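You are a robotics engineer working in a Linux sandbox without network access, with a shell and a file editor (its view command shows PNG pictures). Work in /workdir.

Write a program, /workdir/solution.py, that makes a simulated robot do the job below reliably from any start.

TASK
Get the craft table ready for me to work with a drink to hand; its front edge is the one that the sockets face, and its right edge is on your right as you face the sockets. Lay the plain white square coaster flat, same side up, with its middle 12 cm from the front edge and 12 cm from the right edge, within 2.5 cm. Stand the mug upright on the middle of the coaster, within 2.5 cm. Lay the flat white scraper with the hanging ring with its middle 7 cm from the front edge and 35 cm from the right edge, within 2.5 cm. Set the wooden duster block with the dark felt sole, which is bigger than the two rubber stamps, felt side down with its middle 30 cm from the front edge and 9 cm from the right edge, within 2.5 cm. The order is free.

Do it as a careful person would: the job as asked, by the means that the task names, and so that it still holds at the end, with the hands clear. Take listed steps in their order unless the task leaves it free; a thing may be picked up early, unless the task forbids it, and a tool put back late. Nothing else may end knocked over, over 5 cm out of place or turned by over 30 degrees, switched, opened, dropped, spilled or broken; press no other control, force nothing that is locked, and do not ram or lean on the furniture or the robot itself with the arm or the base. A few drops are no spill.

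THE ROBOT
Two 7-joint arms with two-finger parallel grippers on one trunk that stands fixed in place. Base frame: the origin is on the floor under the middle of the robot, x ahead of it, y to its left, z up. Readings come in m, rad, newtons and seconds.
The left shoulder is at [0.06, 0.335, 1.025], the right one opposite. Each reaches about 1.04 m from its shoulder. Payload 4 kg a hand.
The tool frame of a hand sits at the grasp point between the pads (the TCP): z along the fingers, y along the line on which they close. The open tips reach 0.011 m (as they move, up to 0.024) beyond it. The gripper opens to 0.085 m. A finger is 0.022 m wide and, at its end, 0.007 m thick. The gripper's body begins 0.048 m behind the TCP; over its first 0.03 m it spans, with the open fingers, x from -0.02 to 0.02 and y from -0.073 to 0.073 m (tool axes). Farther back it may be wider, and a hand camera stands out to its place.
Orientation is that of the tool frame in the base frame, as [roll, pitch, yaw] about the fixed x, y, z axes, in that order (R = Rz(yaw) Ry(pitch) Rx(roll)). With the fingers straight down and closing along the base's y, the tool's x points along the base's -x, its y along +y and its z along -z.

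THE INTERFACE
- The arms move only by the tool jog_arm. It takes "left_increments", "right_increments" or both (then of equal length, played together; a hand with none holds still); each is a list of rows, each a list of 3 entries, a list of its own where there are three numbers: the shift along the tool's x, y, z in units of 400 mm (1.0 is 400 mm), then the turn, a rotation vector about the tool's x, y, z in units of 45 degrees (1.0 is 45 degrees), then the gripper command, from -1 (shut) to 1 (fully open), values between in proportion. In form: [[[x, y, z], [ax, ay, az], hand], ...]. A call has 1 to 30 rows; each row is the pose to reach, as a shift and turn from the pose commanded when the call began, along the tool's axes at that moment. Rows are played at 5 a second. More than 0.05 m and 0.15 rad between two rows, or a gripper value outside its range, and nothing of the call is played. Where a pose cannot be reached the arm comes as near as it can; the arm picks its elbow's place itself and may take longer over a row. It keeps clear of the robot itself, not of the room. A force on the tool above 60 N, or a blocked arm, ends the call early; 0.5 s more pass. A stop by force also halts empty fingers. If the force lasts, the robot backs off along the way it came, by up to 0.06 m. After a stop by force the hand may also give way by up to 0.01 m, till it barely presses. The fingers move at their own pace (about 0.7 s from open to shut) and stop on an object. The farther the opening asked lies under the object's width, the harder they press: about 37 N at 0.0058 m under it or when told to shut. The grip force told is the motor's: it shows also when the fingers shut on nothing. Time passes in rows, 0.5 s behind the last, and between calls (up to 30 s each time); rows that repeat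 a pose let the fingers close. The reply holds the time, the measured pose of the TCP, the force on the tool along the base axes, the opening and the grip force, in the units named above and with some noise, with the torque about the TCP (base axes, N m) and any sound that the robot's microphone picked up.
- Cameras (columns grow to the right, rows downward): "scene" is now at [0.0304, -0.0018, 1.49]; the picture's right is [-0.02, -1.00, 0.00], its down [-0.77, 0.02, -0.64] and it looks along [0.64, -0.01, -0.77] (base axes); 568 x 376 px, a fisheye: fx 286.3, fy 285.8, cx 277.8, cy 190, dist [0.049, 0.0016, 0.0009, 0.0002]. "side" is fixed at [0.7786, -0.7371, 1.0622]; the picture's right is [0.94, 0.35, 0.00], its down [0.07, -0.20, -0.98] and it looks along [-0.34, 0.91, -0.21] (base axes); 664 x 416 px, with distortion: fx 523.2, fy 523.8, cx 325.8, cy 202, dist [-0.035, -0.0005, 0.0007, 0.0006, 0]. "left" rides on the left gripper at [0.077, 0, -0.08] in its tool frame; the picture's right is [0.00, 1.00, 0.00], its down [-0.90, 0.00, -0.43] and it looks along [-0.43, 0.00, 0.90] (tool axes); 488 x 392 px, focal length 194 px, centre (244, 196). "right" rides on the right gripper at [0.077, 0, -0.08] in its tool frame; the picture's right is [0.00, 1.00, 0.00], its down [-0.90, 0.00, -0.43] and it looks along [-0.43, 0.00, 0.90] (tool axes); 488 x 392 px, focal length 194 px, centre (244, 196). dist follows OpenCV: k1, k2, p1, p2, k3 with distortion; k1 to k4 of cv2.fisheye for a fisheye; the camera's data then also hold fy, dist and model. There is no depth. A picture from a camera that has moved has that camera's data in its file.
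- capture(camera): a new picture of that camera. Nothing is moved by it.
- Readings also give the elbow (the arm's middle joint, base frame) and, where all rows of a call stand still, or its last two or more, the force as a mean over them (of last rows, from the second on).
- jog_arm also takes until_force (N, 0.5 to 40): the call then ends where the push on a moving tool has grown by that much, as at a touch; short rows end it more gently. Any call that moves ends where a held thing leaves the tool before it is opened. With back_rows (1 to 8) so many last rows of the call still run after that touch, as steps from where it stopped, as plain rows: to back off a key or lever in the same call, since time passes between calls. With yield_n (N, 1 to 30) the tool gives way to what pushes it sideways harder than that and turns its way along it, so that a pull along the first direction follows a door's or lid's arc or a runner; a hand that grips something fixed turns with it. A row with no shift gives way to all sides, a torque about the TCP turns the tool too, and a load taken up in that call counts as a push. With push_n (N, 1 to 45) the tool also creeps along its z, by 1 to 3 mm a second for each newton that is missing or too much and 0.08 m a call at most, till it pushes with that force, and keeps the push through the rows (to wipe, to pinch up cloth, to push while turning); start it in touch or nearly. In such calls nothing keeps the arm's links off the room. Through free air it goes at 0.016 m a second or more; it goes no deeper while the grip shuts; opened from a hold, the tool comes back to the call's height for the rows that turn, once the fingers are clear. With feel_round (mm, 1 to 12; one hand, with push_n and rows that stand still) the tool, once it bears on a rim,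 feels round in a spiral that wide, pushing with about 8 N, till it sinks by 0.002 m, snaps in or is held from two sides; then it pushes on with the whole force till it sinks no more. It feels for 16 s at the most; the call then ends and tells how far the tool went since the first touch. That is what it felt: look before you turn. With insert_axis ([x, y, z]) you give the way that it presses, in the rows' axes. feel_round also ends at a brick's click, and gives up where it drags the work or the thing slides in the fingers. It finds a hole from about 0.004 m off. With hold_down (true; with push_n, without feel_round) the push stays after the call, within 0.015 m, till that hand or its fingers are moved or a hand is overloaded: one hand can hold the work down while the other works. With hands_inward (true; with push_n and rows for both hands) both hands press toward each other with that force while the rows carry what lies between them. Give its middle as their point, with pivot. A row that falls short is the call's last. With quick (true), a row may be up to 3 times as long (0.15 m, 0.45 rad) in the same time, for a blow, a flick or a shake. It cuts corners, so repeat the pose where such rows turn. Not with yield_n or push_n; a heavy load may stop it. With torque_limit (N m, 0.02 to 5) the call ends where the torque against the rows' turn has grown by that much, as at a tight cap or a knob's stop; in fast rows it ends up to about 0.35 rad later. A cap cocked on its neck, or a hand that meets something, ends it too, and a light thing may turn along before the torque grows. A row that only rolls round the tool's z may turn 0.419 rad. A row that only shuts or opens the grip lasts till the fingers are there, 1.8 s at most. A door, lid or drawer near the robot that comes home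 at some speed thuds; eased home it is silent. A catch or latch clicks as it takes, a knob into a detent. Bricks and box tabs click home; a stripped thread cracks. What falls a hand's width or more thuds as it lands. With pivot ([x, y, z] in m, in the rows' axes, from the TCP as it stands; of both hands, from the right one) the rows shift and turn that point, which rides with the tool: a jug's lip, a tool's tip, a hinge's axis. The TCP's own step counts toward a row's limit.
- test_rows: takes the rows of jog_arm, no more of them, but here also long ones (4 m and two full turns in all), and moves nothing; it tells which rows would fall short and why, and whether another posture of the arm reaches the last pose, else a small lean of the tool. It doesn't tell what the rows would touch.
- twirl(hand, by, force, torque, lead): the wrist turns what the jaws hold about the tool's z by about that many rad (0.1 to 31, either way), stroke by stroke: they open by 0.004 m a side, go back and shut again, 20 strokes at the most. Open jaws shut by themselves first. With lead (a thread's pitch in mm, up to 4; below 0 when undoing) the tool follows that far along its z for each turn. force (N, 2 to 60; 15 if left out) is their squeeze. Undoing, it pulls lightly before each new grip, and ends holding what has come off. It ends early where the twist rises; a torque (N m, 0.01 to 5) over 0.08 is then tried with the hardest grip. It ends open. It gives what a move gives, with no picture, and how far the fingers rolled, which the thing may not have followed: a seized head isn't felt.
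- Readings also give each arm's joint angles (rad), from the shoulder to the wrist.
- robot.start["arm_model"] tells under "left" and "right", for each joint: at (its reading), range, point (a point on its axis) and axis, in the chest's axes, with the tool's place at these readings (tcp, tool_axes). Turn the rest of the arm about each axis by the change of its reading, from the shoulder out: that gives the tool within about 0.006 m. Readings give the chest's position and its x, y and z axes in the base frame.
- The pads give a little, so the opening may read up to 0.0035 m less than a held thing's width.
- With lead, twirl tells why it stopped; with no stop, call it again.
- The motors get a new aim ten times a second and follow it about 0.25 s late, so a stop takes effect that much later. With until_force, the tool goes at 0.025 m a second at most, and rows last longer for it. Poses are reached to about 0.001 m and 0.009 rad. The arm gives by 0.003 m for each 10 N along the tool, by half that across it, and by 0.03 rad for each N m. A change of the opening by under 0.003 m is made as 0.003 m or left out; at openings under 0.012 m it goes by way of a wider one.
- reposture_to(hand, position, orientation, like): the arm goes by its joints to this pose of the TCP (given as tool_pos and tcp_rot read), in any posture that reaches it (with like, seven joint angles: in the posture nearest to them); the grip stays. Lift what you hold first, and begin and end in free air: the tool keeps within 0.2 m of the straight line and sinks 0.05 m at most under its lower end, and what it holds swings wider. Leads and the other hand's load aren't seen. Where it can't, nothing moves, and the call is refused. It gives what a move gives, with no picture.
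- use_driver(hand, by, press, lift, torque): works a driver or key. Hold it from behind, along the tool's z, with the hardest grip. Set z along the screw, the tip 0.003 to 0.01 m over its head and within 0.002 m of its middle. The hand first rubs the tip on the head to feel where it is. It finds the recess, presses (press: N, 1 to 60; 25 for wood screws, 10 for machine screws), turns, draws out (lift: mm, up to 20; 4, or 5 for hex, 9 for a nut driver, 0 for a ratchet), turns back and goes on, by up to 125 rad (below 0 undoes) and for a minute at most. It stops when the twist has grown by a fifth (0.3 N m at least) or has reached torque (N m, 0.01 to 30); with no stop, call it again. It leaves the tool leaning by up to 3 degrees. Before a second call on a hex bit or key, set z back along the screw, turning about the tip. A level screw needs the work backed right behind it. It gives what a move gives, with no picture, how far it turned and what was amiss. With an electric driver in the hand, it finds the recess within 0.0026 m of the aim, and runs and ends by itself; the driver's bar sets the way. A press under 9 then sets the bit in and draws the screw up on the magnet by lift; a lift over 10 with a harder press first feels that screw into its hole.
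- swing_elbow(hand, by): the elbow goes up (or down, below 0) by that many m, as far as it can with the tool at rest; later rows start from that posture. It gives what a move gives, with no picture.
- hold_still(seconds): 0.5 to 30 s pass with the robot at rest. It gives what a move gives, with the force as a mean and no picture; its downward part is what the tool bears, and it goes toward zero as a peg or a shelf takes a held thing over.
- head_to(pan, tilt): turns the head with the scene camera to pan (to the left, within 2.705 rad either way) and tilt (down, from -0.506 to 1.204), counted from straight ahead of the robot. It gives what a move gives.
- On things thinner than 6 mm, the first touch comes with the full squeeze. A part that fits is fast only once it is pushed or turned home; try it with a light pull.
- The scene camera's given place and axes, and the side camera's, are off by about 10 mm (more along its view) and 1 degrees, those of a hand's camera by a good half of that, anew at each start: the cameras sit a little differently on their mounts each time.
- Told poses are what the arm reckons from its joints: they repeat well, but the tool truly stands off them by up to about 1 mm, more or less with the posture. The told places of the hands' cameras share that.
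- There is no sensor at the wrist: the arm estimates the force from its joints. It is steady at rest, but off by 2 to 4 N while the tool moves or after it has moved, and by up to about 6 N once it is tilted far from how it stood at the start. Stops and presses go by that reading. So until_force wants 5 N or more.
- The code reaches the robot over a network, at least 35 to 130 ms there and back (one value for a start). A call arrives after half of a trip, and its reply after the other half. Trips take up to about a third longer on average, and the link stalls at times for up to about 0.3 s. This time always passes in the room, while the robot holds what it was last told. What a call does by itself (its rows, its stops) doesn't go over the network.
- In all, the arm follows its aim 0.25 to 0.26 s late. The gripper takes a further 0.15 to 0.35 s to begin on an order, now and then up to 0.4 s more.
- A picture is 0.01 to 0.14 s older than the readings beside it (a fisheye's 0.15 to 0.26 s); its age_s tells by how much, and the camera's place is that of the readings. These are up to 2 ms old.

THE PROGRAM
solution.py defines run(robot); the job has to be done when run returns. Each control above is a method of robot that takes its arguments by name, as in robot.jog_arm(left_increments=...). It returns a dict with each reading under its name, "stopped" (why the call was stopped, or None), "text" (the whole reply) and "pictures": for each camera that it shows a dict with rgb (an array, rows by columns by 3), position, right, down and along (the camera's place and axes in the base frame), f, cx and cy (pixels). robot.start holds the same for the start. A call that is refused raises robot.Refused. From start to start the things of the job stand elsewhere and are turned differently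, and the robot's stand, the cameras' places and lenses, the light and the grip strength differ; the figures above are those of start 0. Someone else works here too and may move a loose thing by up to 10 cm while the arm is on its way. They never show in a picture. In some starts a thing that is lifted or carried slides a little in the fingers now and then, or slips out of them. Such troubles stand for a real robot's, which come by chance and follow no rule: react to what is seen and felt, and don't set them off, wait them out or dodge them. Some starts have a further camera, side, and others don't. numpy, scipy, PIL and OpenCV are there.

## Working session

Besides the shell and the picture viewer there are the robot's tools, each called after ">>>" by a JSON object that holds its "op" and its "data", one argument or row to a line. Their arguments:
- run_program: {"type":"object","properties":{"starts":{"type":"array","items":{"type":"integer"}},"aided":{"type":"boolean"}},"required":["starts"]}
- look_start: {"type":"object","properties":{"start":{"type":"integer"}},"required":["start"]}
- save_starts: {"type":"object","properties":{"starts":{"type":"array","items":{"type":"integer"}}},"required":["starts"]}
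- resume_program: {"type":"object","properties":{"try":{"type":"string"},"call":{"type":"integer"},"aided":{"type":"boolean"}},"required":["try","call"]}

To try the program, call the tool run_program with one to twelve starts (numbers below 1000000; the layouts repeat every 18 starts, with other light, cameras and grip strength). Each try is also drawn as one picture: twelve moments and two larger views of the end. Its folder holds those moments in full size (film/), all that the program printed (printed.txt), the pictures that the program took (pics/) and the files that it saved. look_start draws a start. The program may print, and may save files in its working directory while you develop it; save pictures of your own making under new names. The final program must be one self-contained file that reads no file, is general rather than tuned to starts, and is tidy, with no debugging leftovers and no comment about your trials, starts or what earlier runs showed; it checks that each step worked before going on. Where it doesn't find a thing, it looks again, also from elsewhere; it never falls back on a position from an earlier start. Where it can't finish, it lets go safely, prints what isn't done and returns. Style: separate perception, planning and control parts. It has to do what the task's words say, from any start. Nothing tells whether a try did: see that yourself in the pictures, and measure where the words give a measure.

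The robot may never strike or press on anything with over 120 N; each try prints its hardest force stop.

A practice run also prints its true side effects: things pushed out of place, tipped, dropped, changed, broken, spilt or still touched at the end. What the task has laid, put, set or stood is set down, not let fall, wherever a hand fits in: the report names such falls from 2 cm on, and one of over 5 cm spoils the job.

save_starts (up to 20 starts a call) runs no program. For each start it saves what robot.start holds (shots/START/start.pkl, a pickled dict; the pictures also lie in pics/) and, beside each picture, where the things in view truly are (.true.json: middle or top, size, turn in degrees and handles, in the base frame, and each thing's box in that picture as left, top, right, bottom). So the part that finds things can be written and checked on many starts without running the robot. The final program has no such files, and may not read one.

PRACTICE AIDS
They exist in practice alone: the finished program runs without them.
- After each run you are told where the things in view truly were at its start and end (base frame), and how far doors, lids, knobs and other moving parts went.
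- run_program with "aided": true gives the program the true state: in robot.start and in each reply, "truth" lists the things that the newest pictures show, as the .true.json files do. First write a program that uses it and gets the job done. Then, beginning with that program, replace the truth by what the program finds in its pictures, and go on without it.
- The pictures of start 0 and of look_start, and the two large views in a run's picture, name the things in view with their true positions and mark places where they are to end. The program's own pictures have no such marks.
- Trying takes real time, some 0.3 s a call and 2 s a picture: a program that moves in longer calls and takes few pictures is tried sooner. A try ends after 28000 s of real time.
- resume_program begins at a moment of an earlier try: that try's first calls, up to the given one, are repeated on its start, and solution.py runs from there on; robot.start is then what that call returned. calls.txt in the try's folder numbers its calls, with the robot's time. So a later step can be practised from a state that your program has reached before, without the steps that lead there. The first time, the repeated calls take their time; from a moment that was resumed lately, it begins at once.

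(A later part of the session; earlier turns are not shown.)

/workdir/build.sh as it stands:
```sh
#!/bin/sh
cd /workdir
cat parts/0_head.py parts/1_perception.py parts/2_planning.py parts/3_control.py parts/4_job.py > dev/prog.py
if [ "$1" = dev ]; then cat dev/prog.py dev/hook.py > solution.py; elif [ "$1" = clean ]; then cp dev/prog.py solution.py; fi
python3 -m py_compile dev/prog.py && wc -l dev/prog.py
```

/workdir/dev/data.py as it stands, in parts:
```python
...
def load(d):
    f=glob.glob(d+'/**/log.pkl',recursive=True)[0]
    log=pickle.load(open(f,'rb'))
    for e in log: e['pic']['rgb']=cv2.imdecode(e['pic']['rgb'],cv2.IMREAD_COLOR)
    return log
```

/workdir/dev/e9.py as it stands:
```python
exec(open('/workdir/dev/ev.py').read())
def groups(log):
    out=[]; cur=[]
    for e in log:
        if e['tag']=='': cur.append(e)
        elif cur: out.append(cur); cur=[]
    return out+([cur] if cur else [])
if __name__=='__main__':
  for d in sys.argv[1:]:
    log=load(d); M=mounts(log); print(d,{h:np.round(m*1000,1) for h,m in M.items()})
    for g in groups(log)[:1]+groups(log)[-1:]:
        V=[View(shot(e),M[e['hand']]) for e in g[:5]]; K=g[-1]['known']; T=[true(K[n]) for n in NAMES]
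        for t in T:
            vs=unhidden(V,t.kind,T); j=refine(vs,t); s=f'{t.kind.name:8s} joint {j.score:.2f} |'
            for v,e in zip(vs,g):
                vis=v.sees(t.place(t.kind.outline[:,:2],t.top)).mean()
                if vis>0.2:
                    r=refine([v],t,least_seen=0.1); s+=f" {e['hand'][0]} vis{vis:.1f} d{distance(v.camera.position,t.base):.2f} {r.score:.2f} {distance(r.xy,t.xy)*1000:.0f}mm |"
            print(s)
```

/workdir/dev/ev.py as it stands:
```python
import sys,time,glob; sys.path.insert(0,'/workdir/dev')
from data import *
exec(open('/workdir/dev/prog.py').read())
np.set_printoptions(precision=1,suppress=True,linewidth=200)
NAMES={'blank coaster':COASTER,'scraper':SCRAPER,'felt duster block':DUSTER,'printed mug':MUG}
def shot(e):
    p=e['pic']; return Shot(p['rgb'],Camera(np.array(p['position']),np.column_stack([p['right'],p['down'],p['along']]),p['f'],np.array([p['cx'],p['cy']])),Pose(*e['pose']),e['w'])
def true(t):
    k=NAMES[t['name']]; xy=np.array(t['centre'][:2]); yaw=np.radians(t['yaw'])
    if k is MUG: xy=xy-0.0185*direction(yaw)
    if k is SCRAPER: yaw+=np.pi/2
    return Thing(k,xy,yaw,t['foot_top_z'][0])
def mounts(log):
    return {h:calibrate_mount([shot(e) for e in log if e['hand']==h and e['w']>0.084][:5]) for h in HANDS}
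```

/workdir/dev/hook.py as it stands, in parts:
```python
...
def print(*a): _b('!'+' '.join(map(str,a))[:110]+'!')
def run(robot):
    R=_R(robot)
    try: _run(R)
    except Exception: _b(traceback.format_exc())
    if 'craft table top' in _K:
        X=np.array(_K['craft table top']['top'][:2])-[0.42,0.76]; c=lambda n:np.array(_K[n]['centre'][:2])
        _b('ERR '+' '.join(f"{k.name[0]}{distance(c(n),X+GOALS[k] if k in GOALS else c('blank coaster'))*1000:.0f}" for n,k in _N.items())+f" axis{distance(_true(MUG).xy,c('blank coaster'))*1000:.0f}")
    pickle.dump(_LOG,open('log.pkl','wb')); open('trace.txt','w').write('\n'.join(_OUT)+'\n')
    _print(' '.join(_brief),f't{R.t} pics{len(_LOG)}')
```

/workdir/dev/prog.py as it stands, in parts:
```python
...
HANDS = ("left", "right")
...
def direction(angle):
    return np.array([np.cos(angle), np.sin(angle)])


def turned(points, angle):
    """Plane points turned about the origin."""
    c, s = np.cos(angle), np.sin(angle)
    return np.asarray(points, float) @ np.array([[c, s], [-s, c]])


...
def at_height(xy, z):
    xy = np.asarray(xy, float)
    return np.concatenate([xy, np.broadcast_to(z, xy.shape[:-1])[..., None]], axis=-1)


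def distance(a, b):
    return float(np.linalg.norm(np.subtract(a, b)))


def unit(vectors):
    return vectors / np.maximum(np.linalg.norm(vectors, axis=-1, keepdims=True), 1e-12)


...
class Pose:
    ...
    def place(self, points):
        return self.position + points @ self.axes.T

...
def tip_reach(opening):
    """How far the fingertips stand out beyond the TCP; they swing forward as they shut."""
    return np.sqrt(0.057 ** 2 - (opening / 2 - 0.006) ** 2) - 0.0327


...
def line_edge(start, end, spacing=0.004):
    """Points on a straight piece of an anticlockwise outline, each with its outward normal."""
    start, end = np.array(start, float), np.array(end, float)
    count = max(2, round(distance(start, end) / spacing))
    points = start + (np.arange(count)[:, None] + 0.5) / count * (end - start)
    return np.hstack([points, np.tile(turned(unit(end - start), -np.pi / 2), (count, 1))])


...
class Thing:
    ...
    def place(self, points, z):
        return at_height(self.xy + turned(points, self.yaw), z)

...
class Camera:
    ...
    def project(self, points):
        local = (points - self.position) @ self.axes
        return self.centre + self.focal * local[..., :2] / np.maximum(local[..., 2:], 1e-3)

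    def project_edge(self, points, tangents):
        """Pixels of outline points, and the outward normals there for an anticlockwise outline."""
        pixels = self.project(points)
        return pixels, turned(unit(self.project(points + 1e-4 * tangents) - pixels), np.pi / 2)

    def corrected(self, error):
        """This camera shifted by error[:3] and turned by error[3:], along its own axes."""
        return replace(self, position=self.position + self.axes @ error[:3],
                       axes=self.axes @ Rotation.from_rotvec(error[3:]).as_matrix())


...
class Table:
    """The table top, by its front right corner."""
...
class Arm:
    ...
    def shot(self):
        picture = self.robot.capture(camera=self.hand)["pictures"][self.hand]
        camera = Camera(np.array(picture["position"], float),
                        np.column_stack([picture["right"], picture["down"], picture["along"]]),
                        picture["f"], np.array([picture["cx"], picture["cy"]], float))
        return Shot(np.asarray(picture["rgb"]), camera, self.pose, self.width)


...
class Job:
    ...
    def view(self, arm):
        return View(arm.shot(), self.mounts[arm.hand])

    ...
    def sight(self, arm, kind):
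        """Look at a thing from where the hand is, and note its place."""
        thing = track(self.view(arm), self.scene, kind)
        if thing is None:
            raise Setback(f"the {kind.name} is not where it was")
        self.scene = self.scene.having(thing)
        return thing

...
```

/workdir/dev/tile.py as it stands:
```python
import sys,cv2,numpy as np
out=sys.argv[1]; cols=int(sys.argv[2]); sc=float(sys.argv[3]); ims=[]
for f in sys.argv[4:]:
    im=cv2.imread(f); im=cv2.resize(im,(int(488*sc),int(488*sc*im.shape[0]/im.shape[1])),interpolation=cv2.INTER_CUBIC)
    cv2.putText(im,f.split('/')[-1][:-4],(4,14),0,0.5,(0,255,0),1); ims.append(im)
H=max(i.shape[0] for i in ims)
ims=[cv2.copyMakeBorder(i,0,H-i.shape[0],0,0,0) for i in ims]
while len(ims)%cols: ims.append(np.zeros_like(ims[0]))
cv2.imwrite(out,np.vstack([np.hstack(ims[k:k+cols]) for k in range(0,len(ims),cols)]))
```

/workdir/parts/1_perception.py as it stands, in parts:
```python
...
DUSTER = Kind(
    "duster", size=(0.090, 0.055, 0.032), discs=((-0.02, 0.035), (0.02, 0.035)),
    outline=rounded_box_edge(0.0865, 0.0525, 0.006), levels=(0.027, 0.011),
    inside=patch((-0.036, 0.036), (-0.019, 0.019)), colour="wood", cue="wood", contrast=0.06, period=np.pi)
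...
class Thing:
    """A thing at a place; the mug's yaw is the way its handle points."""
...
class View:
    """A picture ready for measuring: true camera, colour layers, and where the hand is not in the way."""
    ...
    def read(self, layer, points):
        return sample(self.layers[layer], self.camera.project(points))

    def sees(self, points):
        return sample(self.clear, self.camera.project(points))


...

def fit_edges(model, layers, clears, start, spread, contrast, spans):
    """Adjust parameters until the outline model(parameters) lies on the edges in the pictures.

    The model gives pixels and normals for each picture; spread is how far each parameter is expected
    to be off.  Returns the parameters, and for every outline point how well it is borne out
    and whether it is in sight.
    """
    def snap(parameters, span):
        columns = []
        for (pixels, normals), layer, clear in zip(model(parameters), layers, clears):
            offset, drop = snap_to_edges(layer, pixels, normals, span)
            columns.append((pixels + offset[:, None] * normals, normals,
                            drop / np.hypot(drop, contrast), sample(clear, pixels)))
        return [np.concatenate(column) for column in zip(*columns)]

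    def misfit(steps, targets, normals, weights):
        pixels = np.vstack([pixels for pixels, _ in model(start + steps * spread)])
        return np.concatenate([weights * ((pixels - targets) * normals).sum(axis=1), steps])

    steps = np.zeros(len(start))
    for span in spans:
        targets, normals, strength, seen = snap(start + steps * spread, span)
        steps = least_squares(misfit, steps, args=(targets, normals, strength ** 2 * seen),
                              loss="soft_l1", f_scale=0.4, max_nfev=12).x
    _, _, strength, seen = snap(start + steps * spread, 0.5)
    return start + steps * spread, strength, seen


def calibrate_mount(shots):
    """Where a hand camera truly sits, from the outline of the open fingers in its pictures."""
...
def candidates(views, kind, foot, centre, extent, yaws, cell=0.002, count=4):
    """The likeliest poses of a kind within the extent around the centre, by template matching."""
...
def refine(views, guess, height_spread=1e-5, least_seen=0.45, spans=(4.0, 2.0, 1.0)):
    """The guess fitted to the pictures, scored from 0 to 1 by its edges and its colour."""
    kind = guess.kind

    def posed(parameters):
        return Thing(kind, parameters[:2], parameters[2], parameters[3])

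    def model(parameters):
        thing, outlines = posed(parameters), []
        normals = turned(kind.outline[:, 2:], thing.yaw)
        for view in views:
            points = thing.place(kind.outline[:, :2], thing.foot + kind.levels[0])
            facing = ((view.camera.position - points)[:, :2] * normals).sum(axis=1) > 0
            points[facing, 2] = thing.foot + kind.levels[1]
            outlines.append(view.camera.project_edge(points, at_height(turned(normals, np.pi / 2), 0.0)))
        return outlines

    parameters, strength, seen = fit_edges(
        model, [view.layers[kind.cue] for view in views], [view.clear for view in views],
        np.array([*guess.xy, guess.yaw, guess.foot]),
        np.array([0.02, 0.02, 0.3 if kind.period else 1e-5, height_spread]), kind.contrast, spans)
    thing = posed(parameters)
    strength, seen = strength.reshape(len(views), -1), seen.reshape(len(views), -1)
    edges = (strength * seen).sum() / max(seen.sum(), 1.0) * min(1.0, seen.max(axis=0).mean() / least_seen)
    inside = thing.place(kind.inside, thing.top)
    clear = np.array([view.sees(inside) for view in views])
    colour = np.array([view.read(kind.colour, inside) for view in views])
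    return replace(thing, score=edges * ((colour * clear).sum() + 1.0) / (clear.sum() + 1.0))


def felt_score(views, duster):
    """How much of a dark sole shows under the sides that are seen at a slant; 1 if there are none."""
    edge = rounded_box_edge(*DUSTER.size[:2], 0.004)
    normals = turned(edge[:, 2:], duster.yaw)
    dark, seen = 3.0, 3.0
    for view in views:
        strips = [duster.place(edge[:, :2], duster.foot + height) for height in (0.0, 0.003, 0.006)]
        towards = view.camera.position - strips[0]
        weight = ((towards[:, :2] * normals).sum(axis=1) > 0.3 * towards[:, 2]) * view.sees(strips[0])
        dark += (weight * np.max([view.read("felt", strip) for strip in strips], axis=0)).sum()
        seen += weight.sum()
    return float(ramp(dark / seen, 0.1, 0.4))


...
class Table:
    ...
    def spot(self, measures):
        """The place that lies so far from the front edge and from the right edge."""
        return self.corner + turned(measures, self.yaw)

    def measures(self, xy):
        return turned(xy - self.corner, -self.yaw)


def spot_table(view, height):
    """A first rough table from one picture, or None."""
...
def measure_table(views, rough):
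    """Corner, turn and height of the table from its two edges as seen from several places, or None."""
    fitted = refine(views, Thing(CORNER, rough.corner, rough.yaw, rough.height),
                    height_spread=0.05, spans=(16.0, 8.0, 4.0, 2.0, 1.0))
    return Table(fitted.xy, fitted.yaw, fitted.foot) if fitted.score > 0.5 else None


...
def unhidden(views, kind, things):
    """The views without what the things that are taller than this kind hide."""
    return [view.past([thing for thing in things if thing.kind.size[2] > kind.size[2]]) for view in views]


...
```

View /workdir/dev/t.png

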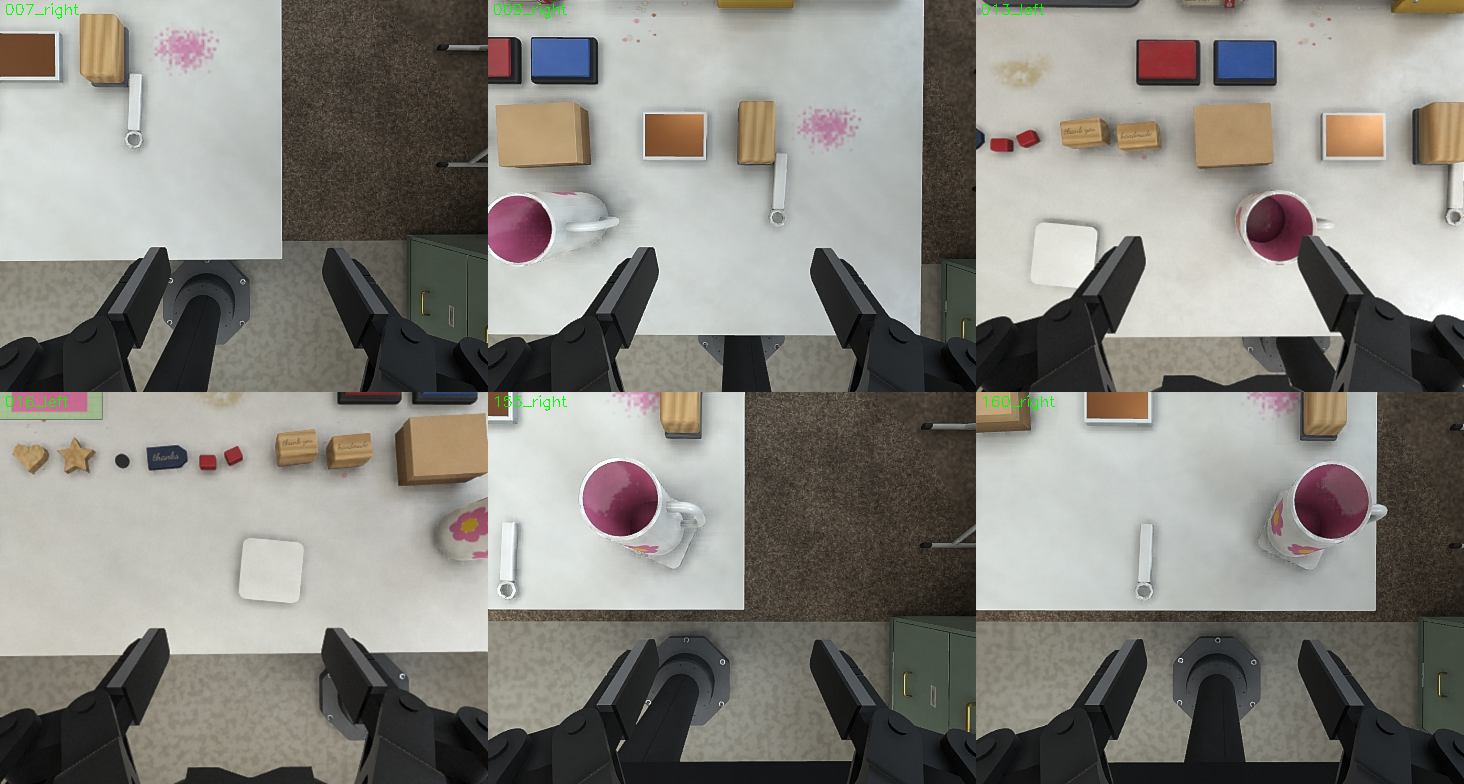

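```bash
cd /workdir && python3 - <<'EOF'
p=open('parts/1_perception.py').read()
p=p.replace('''def fit_edges(model, layers, clears, start, spread, contrast, spans):''','''def fit_edges(model, layers, clears, start, spread, contrast, spans, play=0.5):''')
p=p.replace('''    to be off.  Returns the parameters, and for every outline point how well it is borne out
    and whether it is in sight.
''','''    to be off.  Returns the parameters, and for every outline point how well an edge within
    play pixels bears it out and whether it is in sight.
''')
p=p.replace("snap(start + steps * spread, 0.5)","snap(start + steps * spread, play)")
p=p.replace('''    parameters, strength, seen = fit_edges(
        model, [view.layers[kind.cue] for view in views], [view.clear for view in views],
        np.array([*guess.xy, guess.yaw, guess.foot]),
        np.array([0.02, 0.02, 0.3 if kind.period else 1e-5, height_spread]), kind.contrast, spans)
''','''    scale = max(view.camera.focal / distance(view.camera.position, at_height(guess.xy, guess.top)) for view in views)
    play = (0.0012 if len(views) == 1 else 0.0025) * scale
    parameters, strength, seen = fit_edges(
        model, [view.layers[kind.cue] for view in views], [view.clear for view in views],
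        np.array([*guess.xy, guess.yaw, guess.foot]),
        np.array([0.02, 0.02, 0.3 if kind.period else 1e-5, height_spread]), kind.contrast,
        spans, max(0.5, round(2 * play) / 2))
''')
p=p.replace("for height in (0.0, 0.003, 0.006)]","for height in np.arange(-0.006, 0.0091, 0.003)]")
p=p.replace("towards = view.camera.position - strips[0]","towards = view.camera.position - strips[2]").replace("* view.sees(strips[0])","* view.sees(strips[2])")
open('parts/1_perception.py','w').write(p)
EOF
./build.sh; cd dev; cat > e10.py <<'EOF'
__name__='x'; exec(open('/workdir/dev/e9.py').read())
import collections
R=collections.defaultdict(list)
def allfound(views,kind,foot,centre,extent,hint):
    yaws=np.arange(0.0,kind.period,np.radians(5)) if kind.period else [0.0]
    F=[refine(views,g) for g in candidates(views,kind,foot,centre,extent,yaws)+([hint] if hint else [])]
    return [replace(t,score=t.score*felt_score(views,t)) for t in F] if kind is DUSTER else F
def note(key,F,t,T,name):
    good=[f for f in F if distance(f.xy,t.xy)<0.012]; bad=[f for f in F if distance(f.xy,t.xy)>=0.012]
    R[key,t.kind.name,'true'].append((-round(max([f.score for f in good]+[0]),2),name))
    if bad: b=max(bad,key=lambda f:f.score); R[key,t.kind.name,'false'].append((round(b.score,2),name,np.round(T.measures(b.xy)*100).astype(int).tolist()))
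for d in sys.argv[1:]:
    log=load(d); G=groups(log); first=G[0][:5]; name=d.split('start')[-1]
    M={h:calibrate_mount([shot(e) for e in first if e['hand']==h]) for h in HANDS}
    V=[View(shot(e),M[e['hand']]) for e in first]; T=measure_table(V[:3],spot_table(View(shot(first[0]),np.zeros(6)),0.75))
    X=np.array(log[-1]['known']['craft table top']['top'][:2])-[0.42,0.76]; R['table',].append((round(abs(T.height-0.74)*1000,1),name,np.round((T.corner-X)*1000).tolist(),round(np.degrees(T.yaw),2)))
    def truths(e): return [replace(t,foot=t.foot+T.height-0.74) for t in (true(e['known'][n]) for n in NAMES if n in e['known'])]
    for gi,g in enumerate(G):
        g=g[:5]; V=[View(shot(e),M[e['hand']]) for e in g]; TT=truths(g[-1])
        for t in TT: note('survey' if gi==0 else 'later',allfound(unhidden(V,t.kind,TT),t.kind,t.foot,T.spot((0.24,0.6)),(0.24,0.6),t if gi else None),t,T,name)
    for e in log:
        if e['tag'] in('track','still'):
            TT=truths(e); t=next(t for t in TT if t.kind.name==e['kind']); v=unhidden([View(shot(e),M[e['hand']])],t.kind,TT)
            ex=Thing(t.kind,*e['expected'])
            if e['tag']=='track': note('track',allfound(v,t.kind,t.foot,ex.xy,(0.13,0.13),ex),t,T,f"{name}:{e['n']}")
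            else:
                note('still',[refine(v,ex,least_seen=0.25)],t,T,name)
                off=[replace(t,xy=t.xy+r*direction(a)) for r in(0.015,0.04) for a in range(6)]
                R['still',t.kind.name,'false'].append((round(max([f.score for f,o in ((refine(v,o,least_seen=0.25),o) for o in off) if distance(f.xy,o.xy)<0.006]+[0]),2),name))
import pickle; pickle.dump(dict(R),open(f'r{len(sys.argv)%2}{sys.argv[1][-1]}.pkl','wb'))
EOF
cat > e10s.py <<'EOF'
import pickle,glob,collections
R=collections.defaultdict(list)
for f in glob.glob('r[01]?.pkl'):
    for k,v in pickle.load(open(f,'rb')).items(): R[k]+=v
for k,r in sorted(R.items()): print(*k,len(r),' '.join(f"{abs(a[0])}@"+','.join(map(str,a[1:])).replace(' ','') for a in sorted(r,reverse=True)[:4]))
EOF
rm -f r[01]?.pkl; export OMP_NUM_THREADS=1; (python3 e10.py ../runs/007_start{37,38,39,40,41} & python3 e10.py ../runs/007_start{42,43,44,53} ../runs/006_start0; wait); python3 e10s.py
```

```text
1297 dev/prog.py
later coaster false 15 0.6899999976158142@0,[5,5] 0.6700000166893005@43,[5,5] 0.6399999856948853@40,[5,5] 0.6299999952316284@53,[5,5]
later coaster true 15 0.6899999976158142@40 0.7300000190734863@39 0.75@53 0.7699999809265137@44
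later duster false 15 0.6600000262260437@41,[30,61] 0.6200000047683716@38,[31,61] 0.5899999737739563@43,[30,61] 0.5400000214576721@44,[32,72]
later duster true 15 0.8899999856948853@42 0.8999999761581421@53 0.9300000071525574@43 0.9300000071525574@38
later mug false 1 0.5799999833106995@44,[36,61]
later mug true 15 0.7699999809265137@40 0.8600000143051147@44 0.8600000143051147@42 0.8899999856948853@42
later scraper false 15 0.7799999713897705@41,[25,23] 0.7300000190734863@37,[9,35] 0.7200000286102295@41,[9,35] 0.7200000286102295@38,[26,23]
later scraper true 15 0.550000011920929@42 0.5600000023841858@44 0.7099999785423279@38 0.8100000023841858@43
still coaster false 21 0.5899999737739563@37 0.5799999833106995@44 0.5600000023841858@0 0.550000011920929@39
still coaster true 21 0.7300000190734863@44 0.7699999809265137@43 0.8199999928474426@44 0.8299999833106995@42
still duster false 13 0.7200000286102295@43 0.6800000071525574@39 0.6399999856948853@42 0.6299999952316284@42
still duster true 13 0.8100000023841858@40 0.8799999952316284@0 0.9399999976158142@53 0.949999988079071@44
still mug false 16 0.27000001072883606@40 0.25@43 0.23000000417232513@41 0.20000000298023224@42
still mug true 16 0.6600000262260437@38 0.6700000166893005@44 0.6800000071525574@43 0.6899999976158142@53
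still scraper false 10 0.7200000286102295@37 0.6800000071525574@39 0.6700000166893005@40 0.6600000262260437@0
still scraper true 10 0.75@42 0.7900000214576721@53 0.800000011920929@43 0.8399999737739563@41
survey coaster false 10 0.6700000166893005@41,[5,71] 0.6100000143051147@0,[5,5] 0.5899999737739563@39,[23,83] 0.5799999833106995@43,[5,5]
survey coaster true 10 0.75@43 0.800000011920929@38 0.9599999785423279@40 0.9599999785423279@37
survey duster false 10 0.6399999856948853@44,[30,61] 0.6399999856948853@39,[31,61] 0.6399999856948853@38,[31,61] 0.6399999856948853@37,[31,61]
survey duster true 10 0.7599999904632568@40 0.8799999952316284@53 0.8899999856948853@42 0.9100000262260437@44
survey mug false 10 0.5899999737739563@41,[33,109] 0.5600000023841858@39,[33,110] 0.550000011920929@44,[32,110] 0.550000011920929@42,[33,108]
survey mug true 10 0.699999988079071@40 0.8199999928474426@44 0.8399999737739563@42 0.8899999856948853@53
survey scraper false 10 0.8399999737739563@41,[25,23] 0.8299999833106995@40,[26,23] 0.8299999833106995@39,[25,23] 0.8299999833106995@0,[25,23]
survey scraper true 10 0.7799999713897705@42 0.800000011920929@43 0.8299999833106995@44 0.8500000238418579@38
table 10 4.2@44,[3.0,-1.0],0.05 4.0@42,[3.0,-1.0],-0.1 3.6@43,[0.0,-3.0],-0.01 2.6@38,[1.0,-1.0],0.16
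track coaster false 63 0.6399999856948853@53:75,[5,5] 0.6399999856948853@44:66,[5,44] 0.6399999856948853@0:74,[5,41] 0.6200000047683716@44:62,[5,44]
track coaster true 63 0.7099999785423279@44:54 0.8100000023841858@44:68 0.8500000238418579@42:69 0.9399999976158142@43:62
track duster false 37 0.8500000238418579@38:47,[32,39] 0.8399999737739563@41:43,[30,39] 0.8299999833106995@53:18,[30,39] 0.7699999809265137@44:18,[32,37]
track duster true 40 0.8199999928474426@40:28 0.9100000262260437@40:30 0.9900000095367432@53:29 0.9900000095367432@53:18
track mug false 2 0.0@37:79,[17,43] 0.0@0:35,[8,37]
track mug true 54 0.75@44:81 0.7599999904632568@44:97 0.7699999809265137@38:127 0.7799999713897705@0:89
track scraper false 30 0.7300000190734863@0:106,[26,23] 0.7200000286102295@43:106,[25,23] 0.7200000286102295@41:117,[25,23] 0.7200000286102295@40:93,[25,22]
track scraper true 30 0.8700000047683716@44:116 0.8799999952316284@0:108 0.8999999761581421@44:114 0.9100000262260437@43:120
```

```bash
cd /workdir/dev && sed -i 's/f"{abs(a\[0\])}@"/f"{abs(a[0]):.2f}@"/' e10s.py && cat > e11.py <<'EOF'
__name__='x'; exec(open('/workdir/dev/e9.py').read())
ims=[]
def crop(e,M,t):
    v=View(shot(e),M[e['hand']]); c=v.camera.project(t.base); r=int(0.1*v.camera.focal/distance(v.camera.position,t.base))
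    f=lambda a:cv2.resize(cv2.getRectSubPix(a,(2*r,2*r),tuple(map(float,c))),(200,200),interpolation=cv2.INTER_CUBIC)
    ims.append(np.vstack([f(np.ascontiguousarray(e['pic']['rgb'][...,::-1])),f(np.dstack([np.clip(180+v.layers['light']*900,0,255).astype(np.uint8)]*3))]))
for s,items in ((44,[(54,'blank coaster'),(97,'printed mug'),(-3,'scraper'),(-1,'scraper')]),(42,[(69,'blank coaster'),(-3,'scraper')]),(43,[(62,'blank coaster')])):
    log=load(f'../runs/007_start{s}'); M=mounts(log)
    for n,name in items:
        e=groups(log)[-1][:5][n] if n<0 else next(e for e in log if e['n']==n); crop(e,M,true(e['known'][name]))
cv2.imwrite('t.png',np.hstack(ims))
EOF
python3 e11.py
```

```text
(no output)
```

View /workdir/dev/t.png

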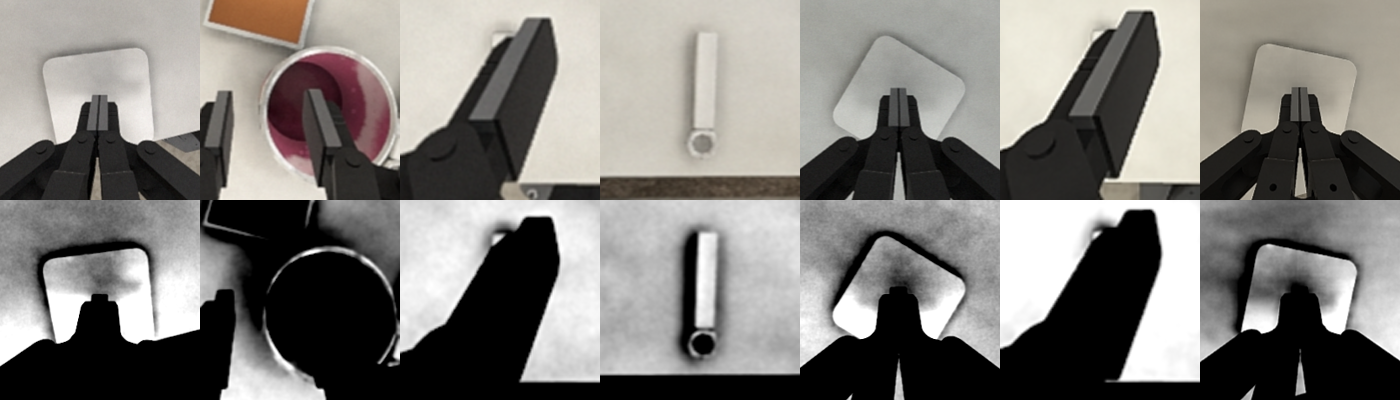

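```bash
cd /workdir/dev && cat > e12.py <<'EOF'
__name__='x'; exec(open('/workdir/dev/e9.py').read())
def finger_outline(shot):
    side, tip = shot.opening / 2, tip_reach(shot.opening)
    border = np.array([(0.0079, side + 0.006, tip), (0.0079, side + 0.0007, tip), (-0.0116, side + 0.0007, tip),
                       (-0.011, side + 0.0004, tip - 0.038), (-0.011, side + 0.004, tip - 0.038)])
    points, tangents = [], []
    for finger in (border[::-1], border * [1, -1, 1]):
        for start, end in itertools.pairwise(finger):
            count = round(distance(start, end) / 0.002) + 2
            points.append(start + np.linspace(0.25, 0.75, count)[:, None] * (end - start))
            tangents.append(np.tile(unit(start - end), (count, 1)))
    return shot.tool.place(np.vstack(points)), np.vstack(tangents) @ shot.tool.axes.T
def joint(shots,M,T,rs=0.01,length=1.1,depth=0.35):
    V=[View(s,M[h]) for h,s in shots]
    outline=np.vstack([line_edge((0.0, length), (0.0, 0.0), 0.01), line_edge((0.0, 0.0), (depth, 0.0), 0.01)])
    first={h:next(s for g,s in shots if g==h) for h in HANDS}; F={h:finger_outline(first[h]) for h in HANDS}
    shade={h:-np.exp(np.max([v.layers['light'] for v,(g,_) in zip(V,shots) if g==h],axis=0)) for h in HANDS}
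    def model(p):
        m={'left':p[4:10],'right':p[10:16]}
        pts=at_height(p[:2]+turned(outline[:,:2],p[2]),p[3]); tan=at_height(turned(outline[:,2:],p[2]+np.pi/2),0.0)
        return [s.camera.corrected(m[h]).project_edge(pts,tan) for h,s in shots]+[first[h].camera.corrected(m[h]).project_edge(*F[h]) for h in HANDS]
    st=np.concatenate([T.corner,[T.yaw,T.height],M['left'],M['right']]); sp=np.concatenate([[.02,.02,.1,.02],*[np.repeat([0.01,rs],3)]*2])
    p,strength,seen=fit_edges(model,[v.layers['light'] for v in V]+[shade[h] for h in HANDS],[v.clear for v in V]+[np.ones_like(shade[h]) for h in HANDS],st,sp,0.06,(6.,3.,1.5,1.))
    return {'left':p[4:10],'right':p[10:16]},Table(p[:2],p[2],p[3])
def quality(log,M,T):
    X=np.array(log[-1]['known']['craft table top']['top'][:2])-[0.42,0.76]; E=[];S=[]
    for g in groups(log)[:1]+groups(log)[-1:]:
        for e in g[:5]:
            TT=[replace(t,foot=t.foot+T.height-0.74) for t in (true(g[-1]['known'][n]) for n in NAMES)]; v=View(shot(e),M[e['hand']])
            for t in TT:
                w=unhidden([v],t.kind,TT)
                if w[0].sees(t.place(t.kind.outline[:,:2],t.top)).mean()>0.8: E.append(distance(refine(w,t).xy,t.xy)*1000)
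    return f"c{np.round((T.corner-X)*1000,1)} z{T.height*1000-740:5.1f} y{np.degrees(T.yaw):5.2f} e{np.mean(E):.1f}/{max(E):.1f}"
for d in sys.argv[1:]:
    log=load(d); first=groups(log)[0][:5]; shots=[(e['hand'],shot(e)) for e in first]
    M={h:calibrate_mount([s for g,s in shots if g==h]) for h in HANDS}
    V=[View(s,M[h]) for h,s in shots]; T=measure_table(V[:3],spot_table(View(shots[0][1],np.zeros(6)),0.75))
    print(d[-2:],quality(log,M,T),'|',quality(log,*joint(shots,M,T)),flush=True)
EOF
export OMP_NUM_THREADS=1; (python3 e12.py ../runs/007_start{37,38,39,40,41} & python3 e12.py ../runs/007_start{42,43,44,53} ../runs/006_start0; wait)
```

```text
42 c[ 2.9 -1.4] z  4.0 y-0.10 e2.8/9.7 | c[1.1 0.8] z  0.6 y-0.00 e1.9/5.1
37 c[1.  0.3] z  1.4 y-0.01 e1.0/2.6 | c[1.2 0.1] z  1.8 y 0.01 e0.9/2.6
43 c[ 0.5 -3. ] z  3.6 y-0.01 e3.8/10.8 | c[-0.3 -1.1] z  0.1 y 0.01 e1.5/4.2
38 c[ 1.  -1.4] z  2.6 y 0.16 e2.5/8.2 | c[ 1.5 -0.7] z  1.3 y 0.04 e1.5/4.6
44 c[ 2.7 -1.4] z  4.2 y 0.05 e2.9/9.6 | c[-0.1 -0. ] z  1.1 y-0.04 e1.0/2.7
39 c[ 1.1 -0.9] z  2.1 y 0.02 e1.2/4.0 | c[ 0.6 -0.1] z  0.5 y-0.02 e1.2/3.4
53 c[-3.  -1.6] z -1.6 y 0.01 e1.6/3.8 | c[-0.3 -0.7] z -2.5 y-0.20 e4.6/9.7
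40 c[0.9 1.9] z -1.9 y-0.10 e4.6/10.1 | c[-0.  1.] z -0.3 y-0.01 e1.7/4.3
t0 c[-1.7  0.1] z -0.6 y 0.04 e1.8/4.1 | c[ 0.8 -0.8] z  1.0 y-0.04 e1.3/2.6
41 c[ 0.1 -1.1] z  0.6 y-0.13 e1.5/3.3 | c[-0.1 -0.2] z -0.7 y-0.06 e2.1/6.0
```

```bash
cd /workdir/dev && python3 - <<'EOF'
s=open('e12.py').read()
s=s.replace("    print(d[-2:],quality(log,M,T),'|',quality(log,*joint(shots,M,T)),flush=True)","    print(d[-2:],quality(log,*joint(shots[1:],M,T)),'|',quality(log,*joint(shots[1:],M,T,depth=0.45,rs=0.006)),flush=True)")
open('e12.py','w').write(s)
EOF
export OMP_NUM_THREADS=1; (python3 e12.py ../runs/007_start{37,38,39,40,41} & python3 e12.py ../runs/007_start{42,43,44,53} ../runs/006_start0; wait); cd ..;  python3 dev/tile.py dev/t.png 3 0.9 runs/007_start53/pics/{005_right,007_right,009_right,013_left,016_left}.png
```

```text
42 c[0.9 0.2] z  1.9 y 0.03 e1.2/2.3 | c[1.1 0.2] z  1.8 y 0.02 e1.3/2.7
37 c[ 1.1 -0.1] z  1.9 y 0.01 e0.9/3.6 | c[ 1.2 -0.1] z  1.5 y 0.03 e0.8/2.7
43 c[-0.2 -1.1] z  0.7 y 0.02 e1.2/2.5 | c[-0.1 -1.2] z  0.7 y 0.01 e1.2/2.7
38 c[ 1.3 -0.5] z  1.5 y 0.04 e1.4/4.2 | c[ 1.3 -0.6] z  1.4 y 0.03 e1.5/4.0
44 c[-0.3 -0.3] z  1.4 y-0.04 e1.3/3.3 | c[-0.  -0.3] z  1.3 y-0.03 e1.0/2.9
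39 c[ 0.4 -0.3] z  1.1 y-0.03 e1.0/2.0 | c[ 0.5 -0.3] z  1.1 y-0.03 e1.0/1.9
53 c[-0.6 -1.4] z  0.5 y-0.14 e1.4/3.0 | c[-0.5 -1.3] z  0.3 y-0.14 e1.3/2.5
40 c[0.2 0.8] z  0.1 y-0.01 e1.1/3.0 | c[0.3 0.8] z -0.2 y-0.01 e1.4/3.8
t0 c[ 1.2 -1.1] z  2.1 y 0.00 e1.3/5.2 | c[ 1.1 -1. ] z  2.2 y 0.00 e1.4/5.4
41 c[ 0.4 -0.8] z  0.9 y-0.03 e1.1/3.0 | c[ 0.5 -0.8] z  1.0 y-0.02 e1.0/3.2[ WARN:0@0.022] global loadsave.cpp:275 findDecoder imread_('runs/007_start53/pics/009_right.png'): can't open/read file: check file path/integrity
Traceback (most recent call last):
  File "/workdir/dev/tile.py", line 4, in <module>
    im=cv2.imread(f); im=cv2.resize(im,(int(488*sc),int(488*sc*im.shape[0]/im.shape[1])),interpolation=cv2.INTER_CUBIC)
                                                               ^^^^^^^^
AttributeError: 'NoneType' object has no attribute 'shape'
```

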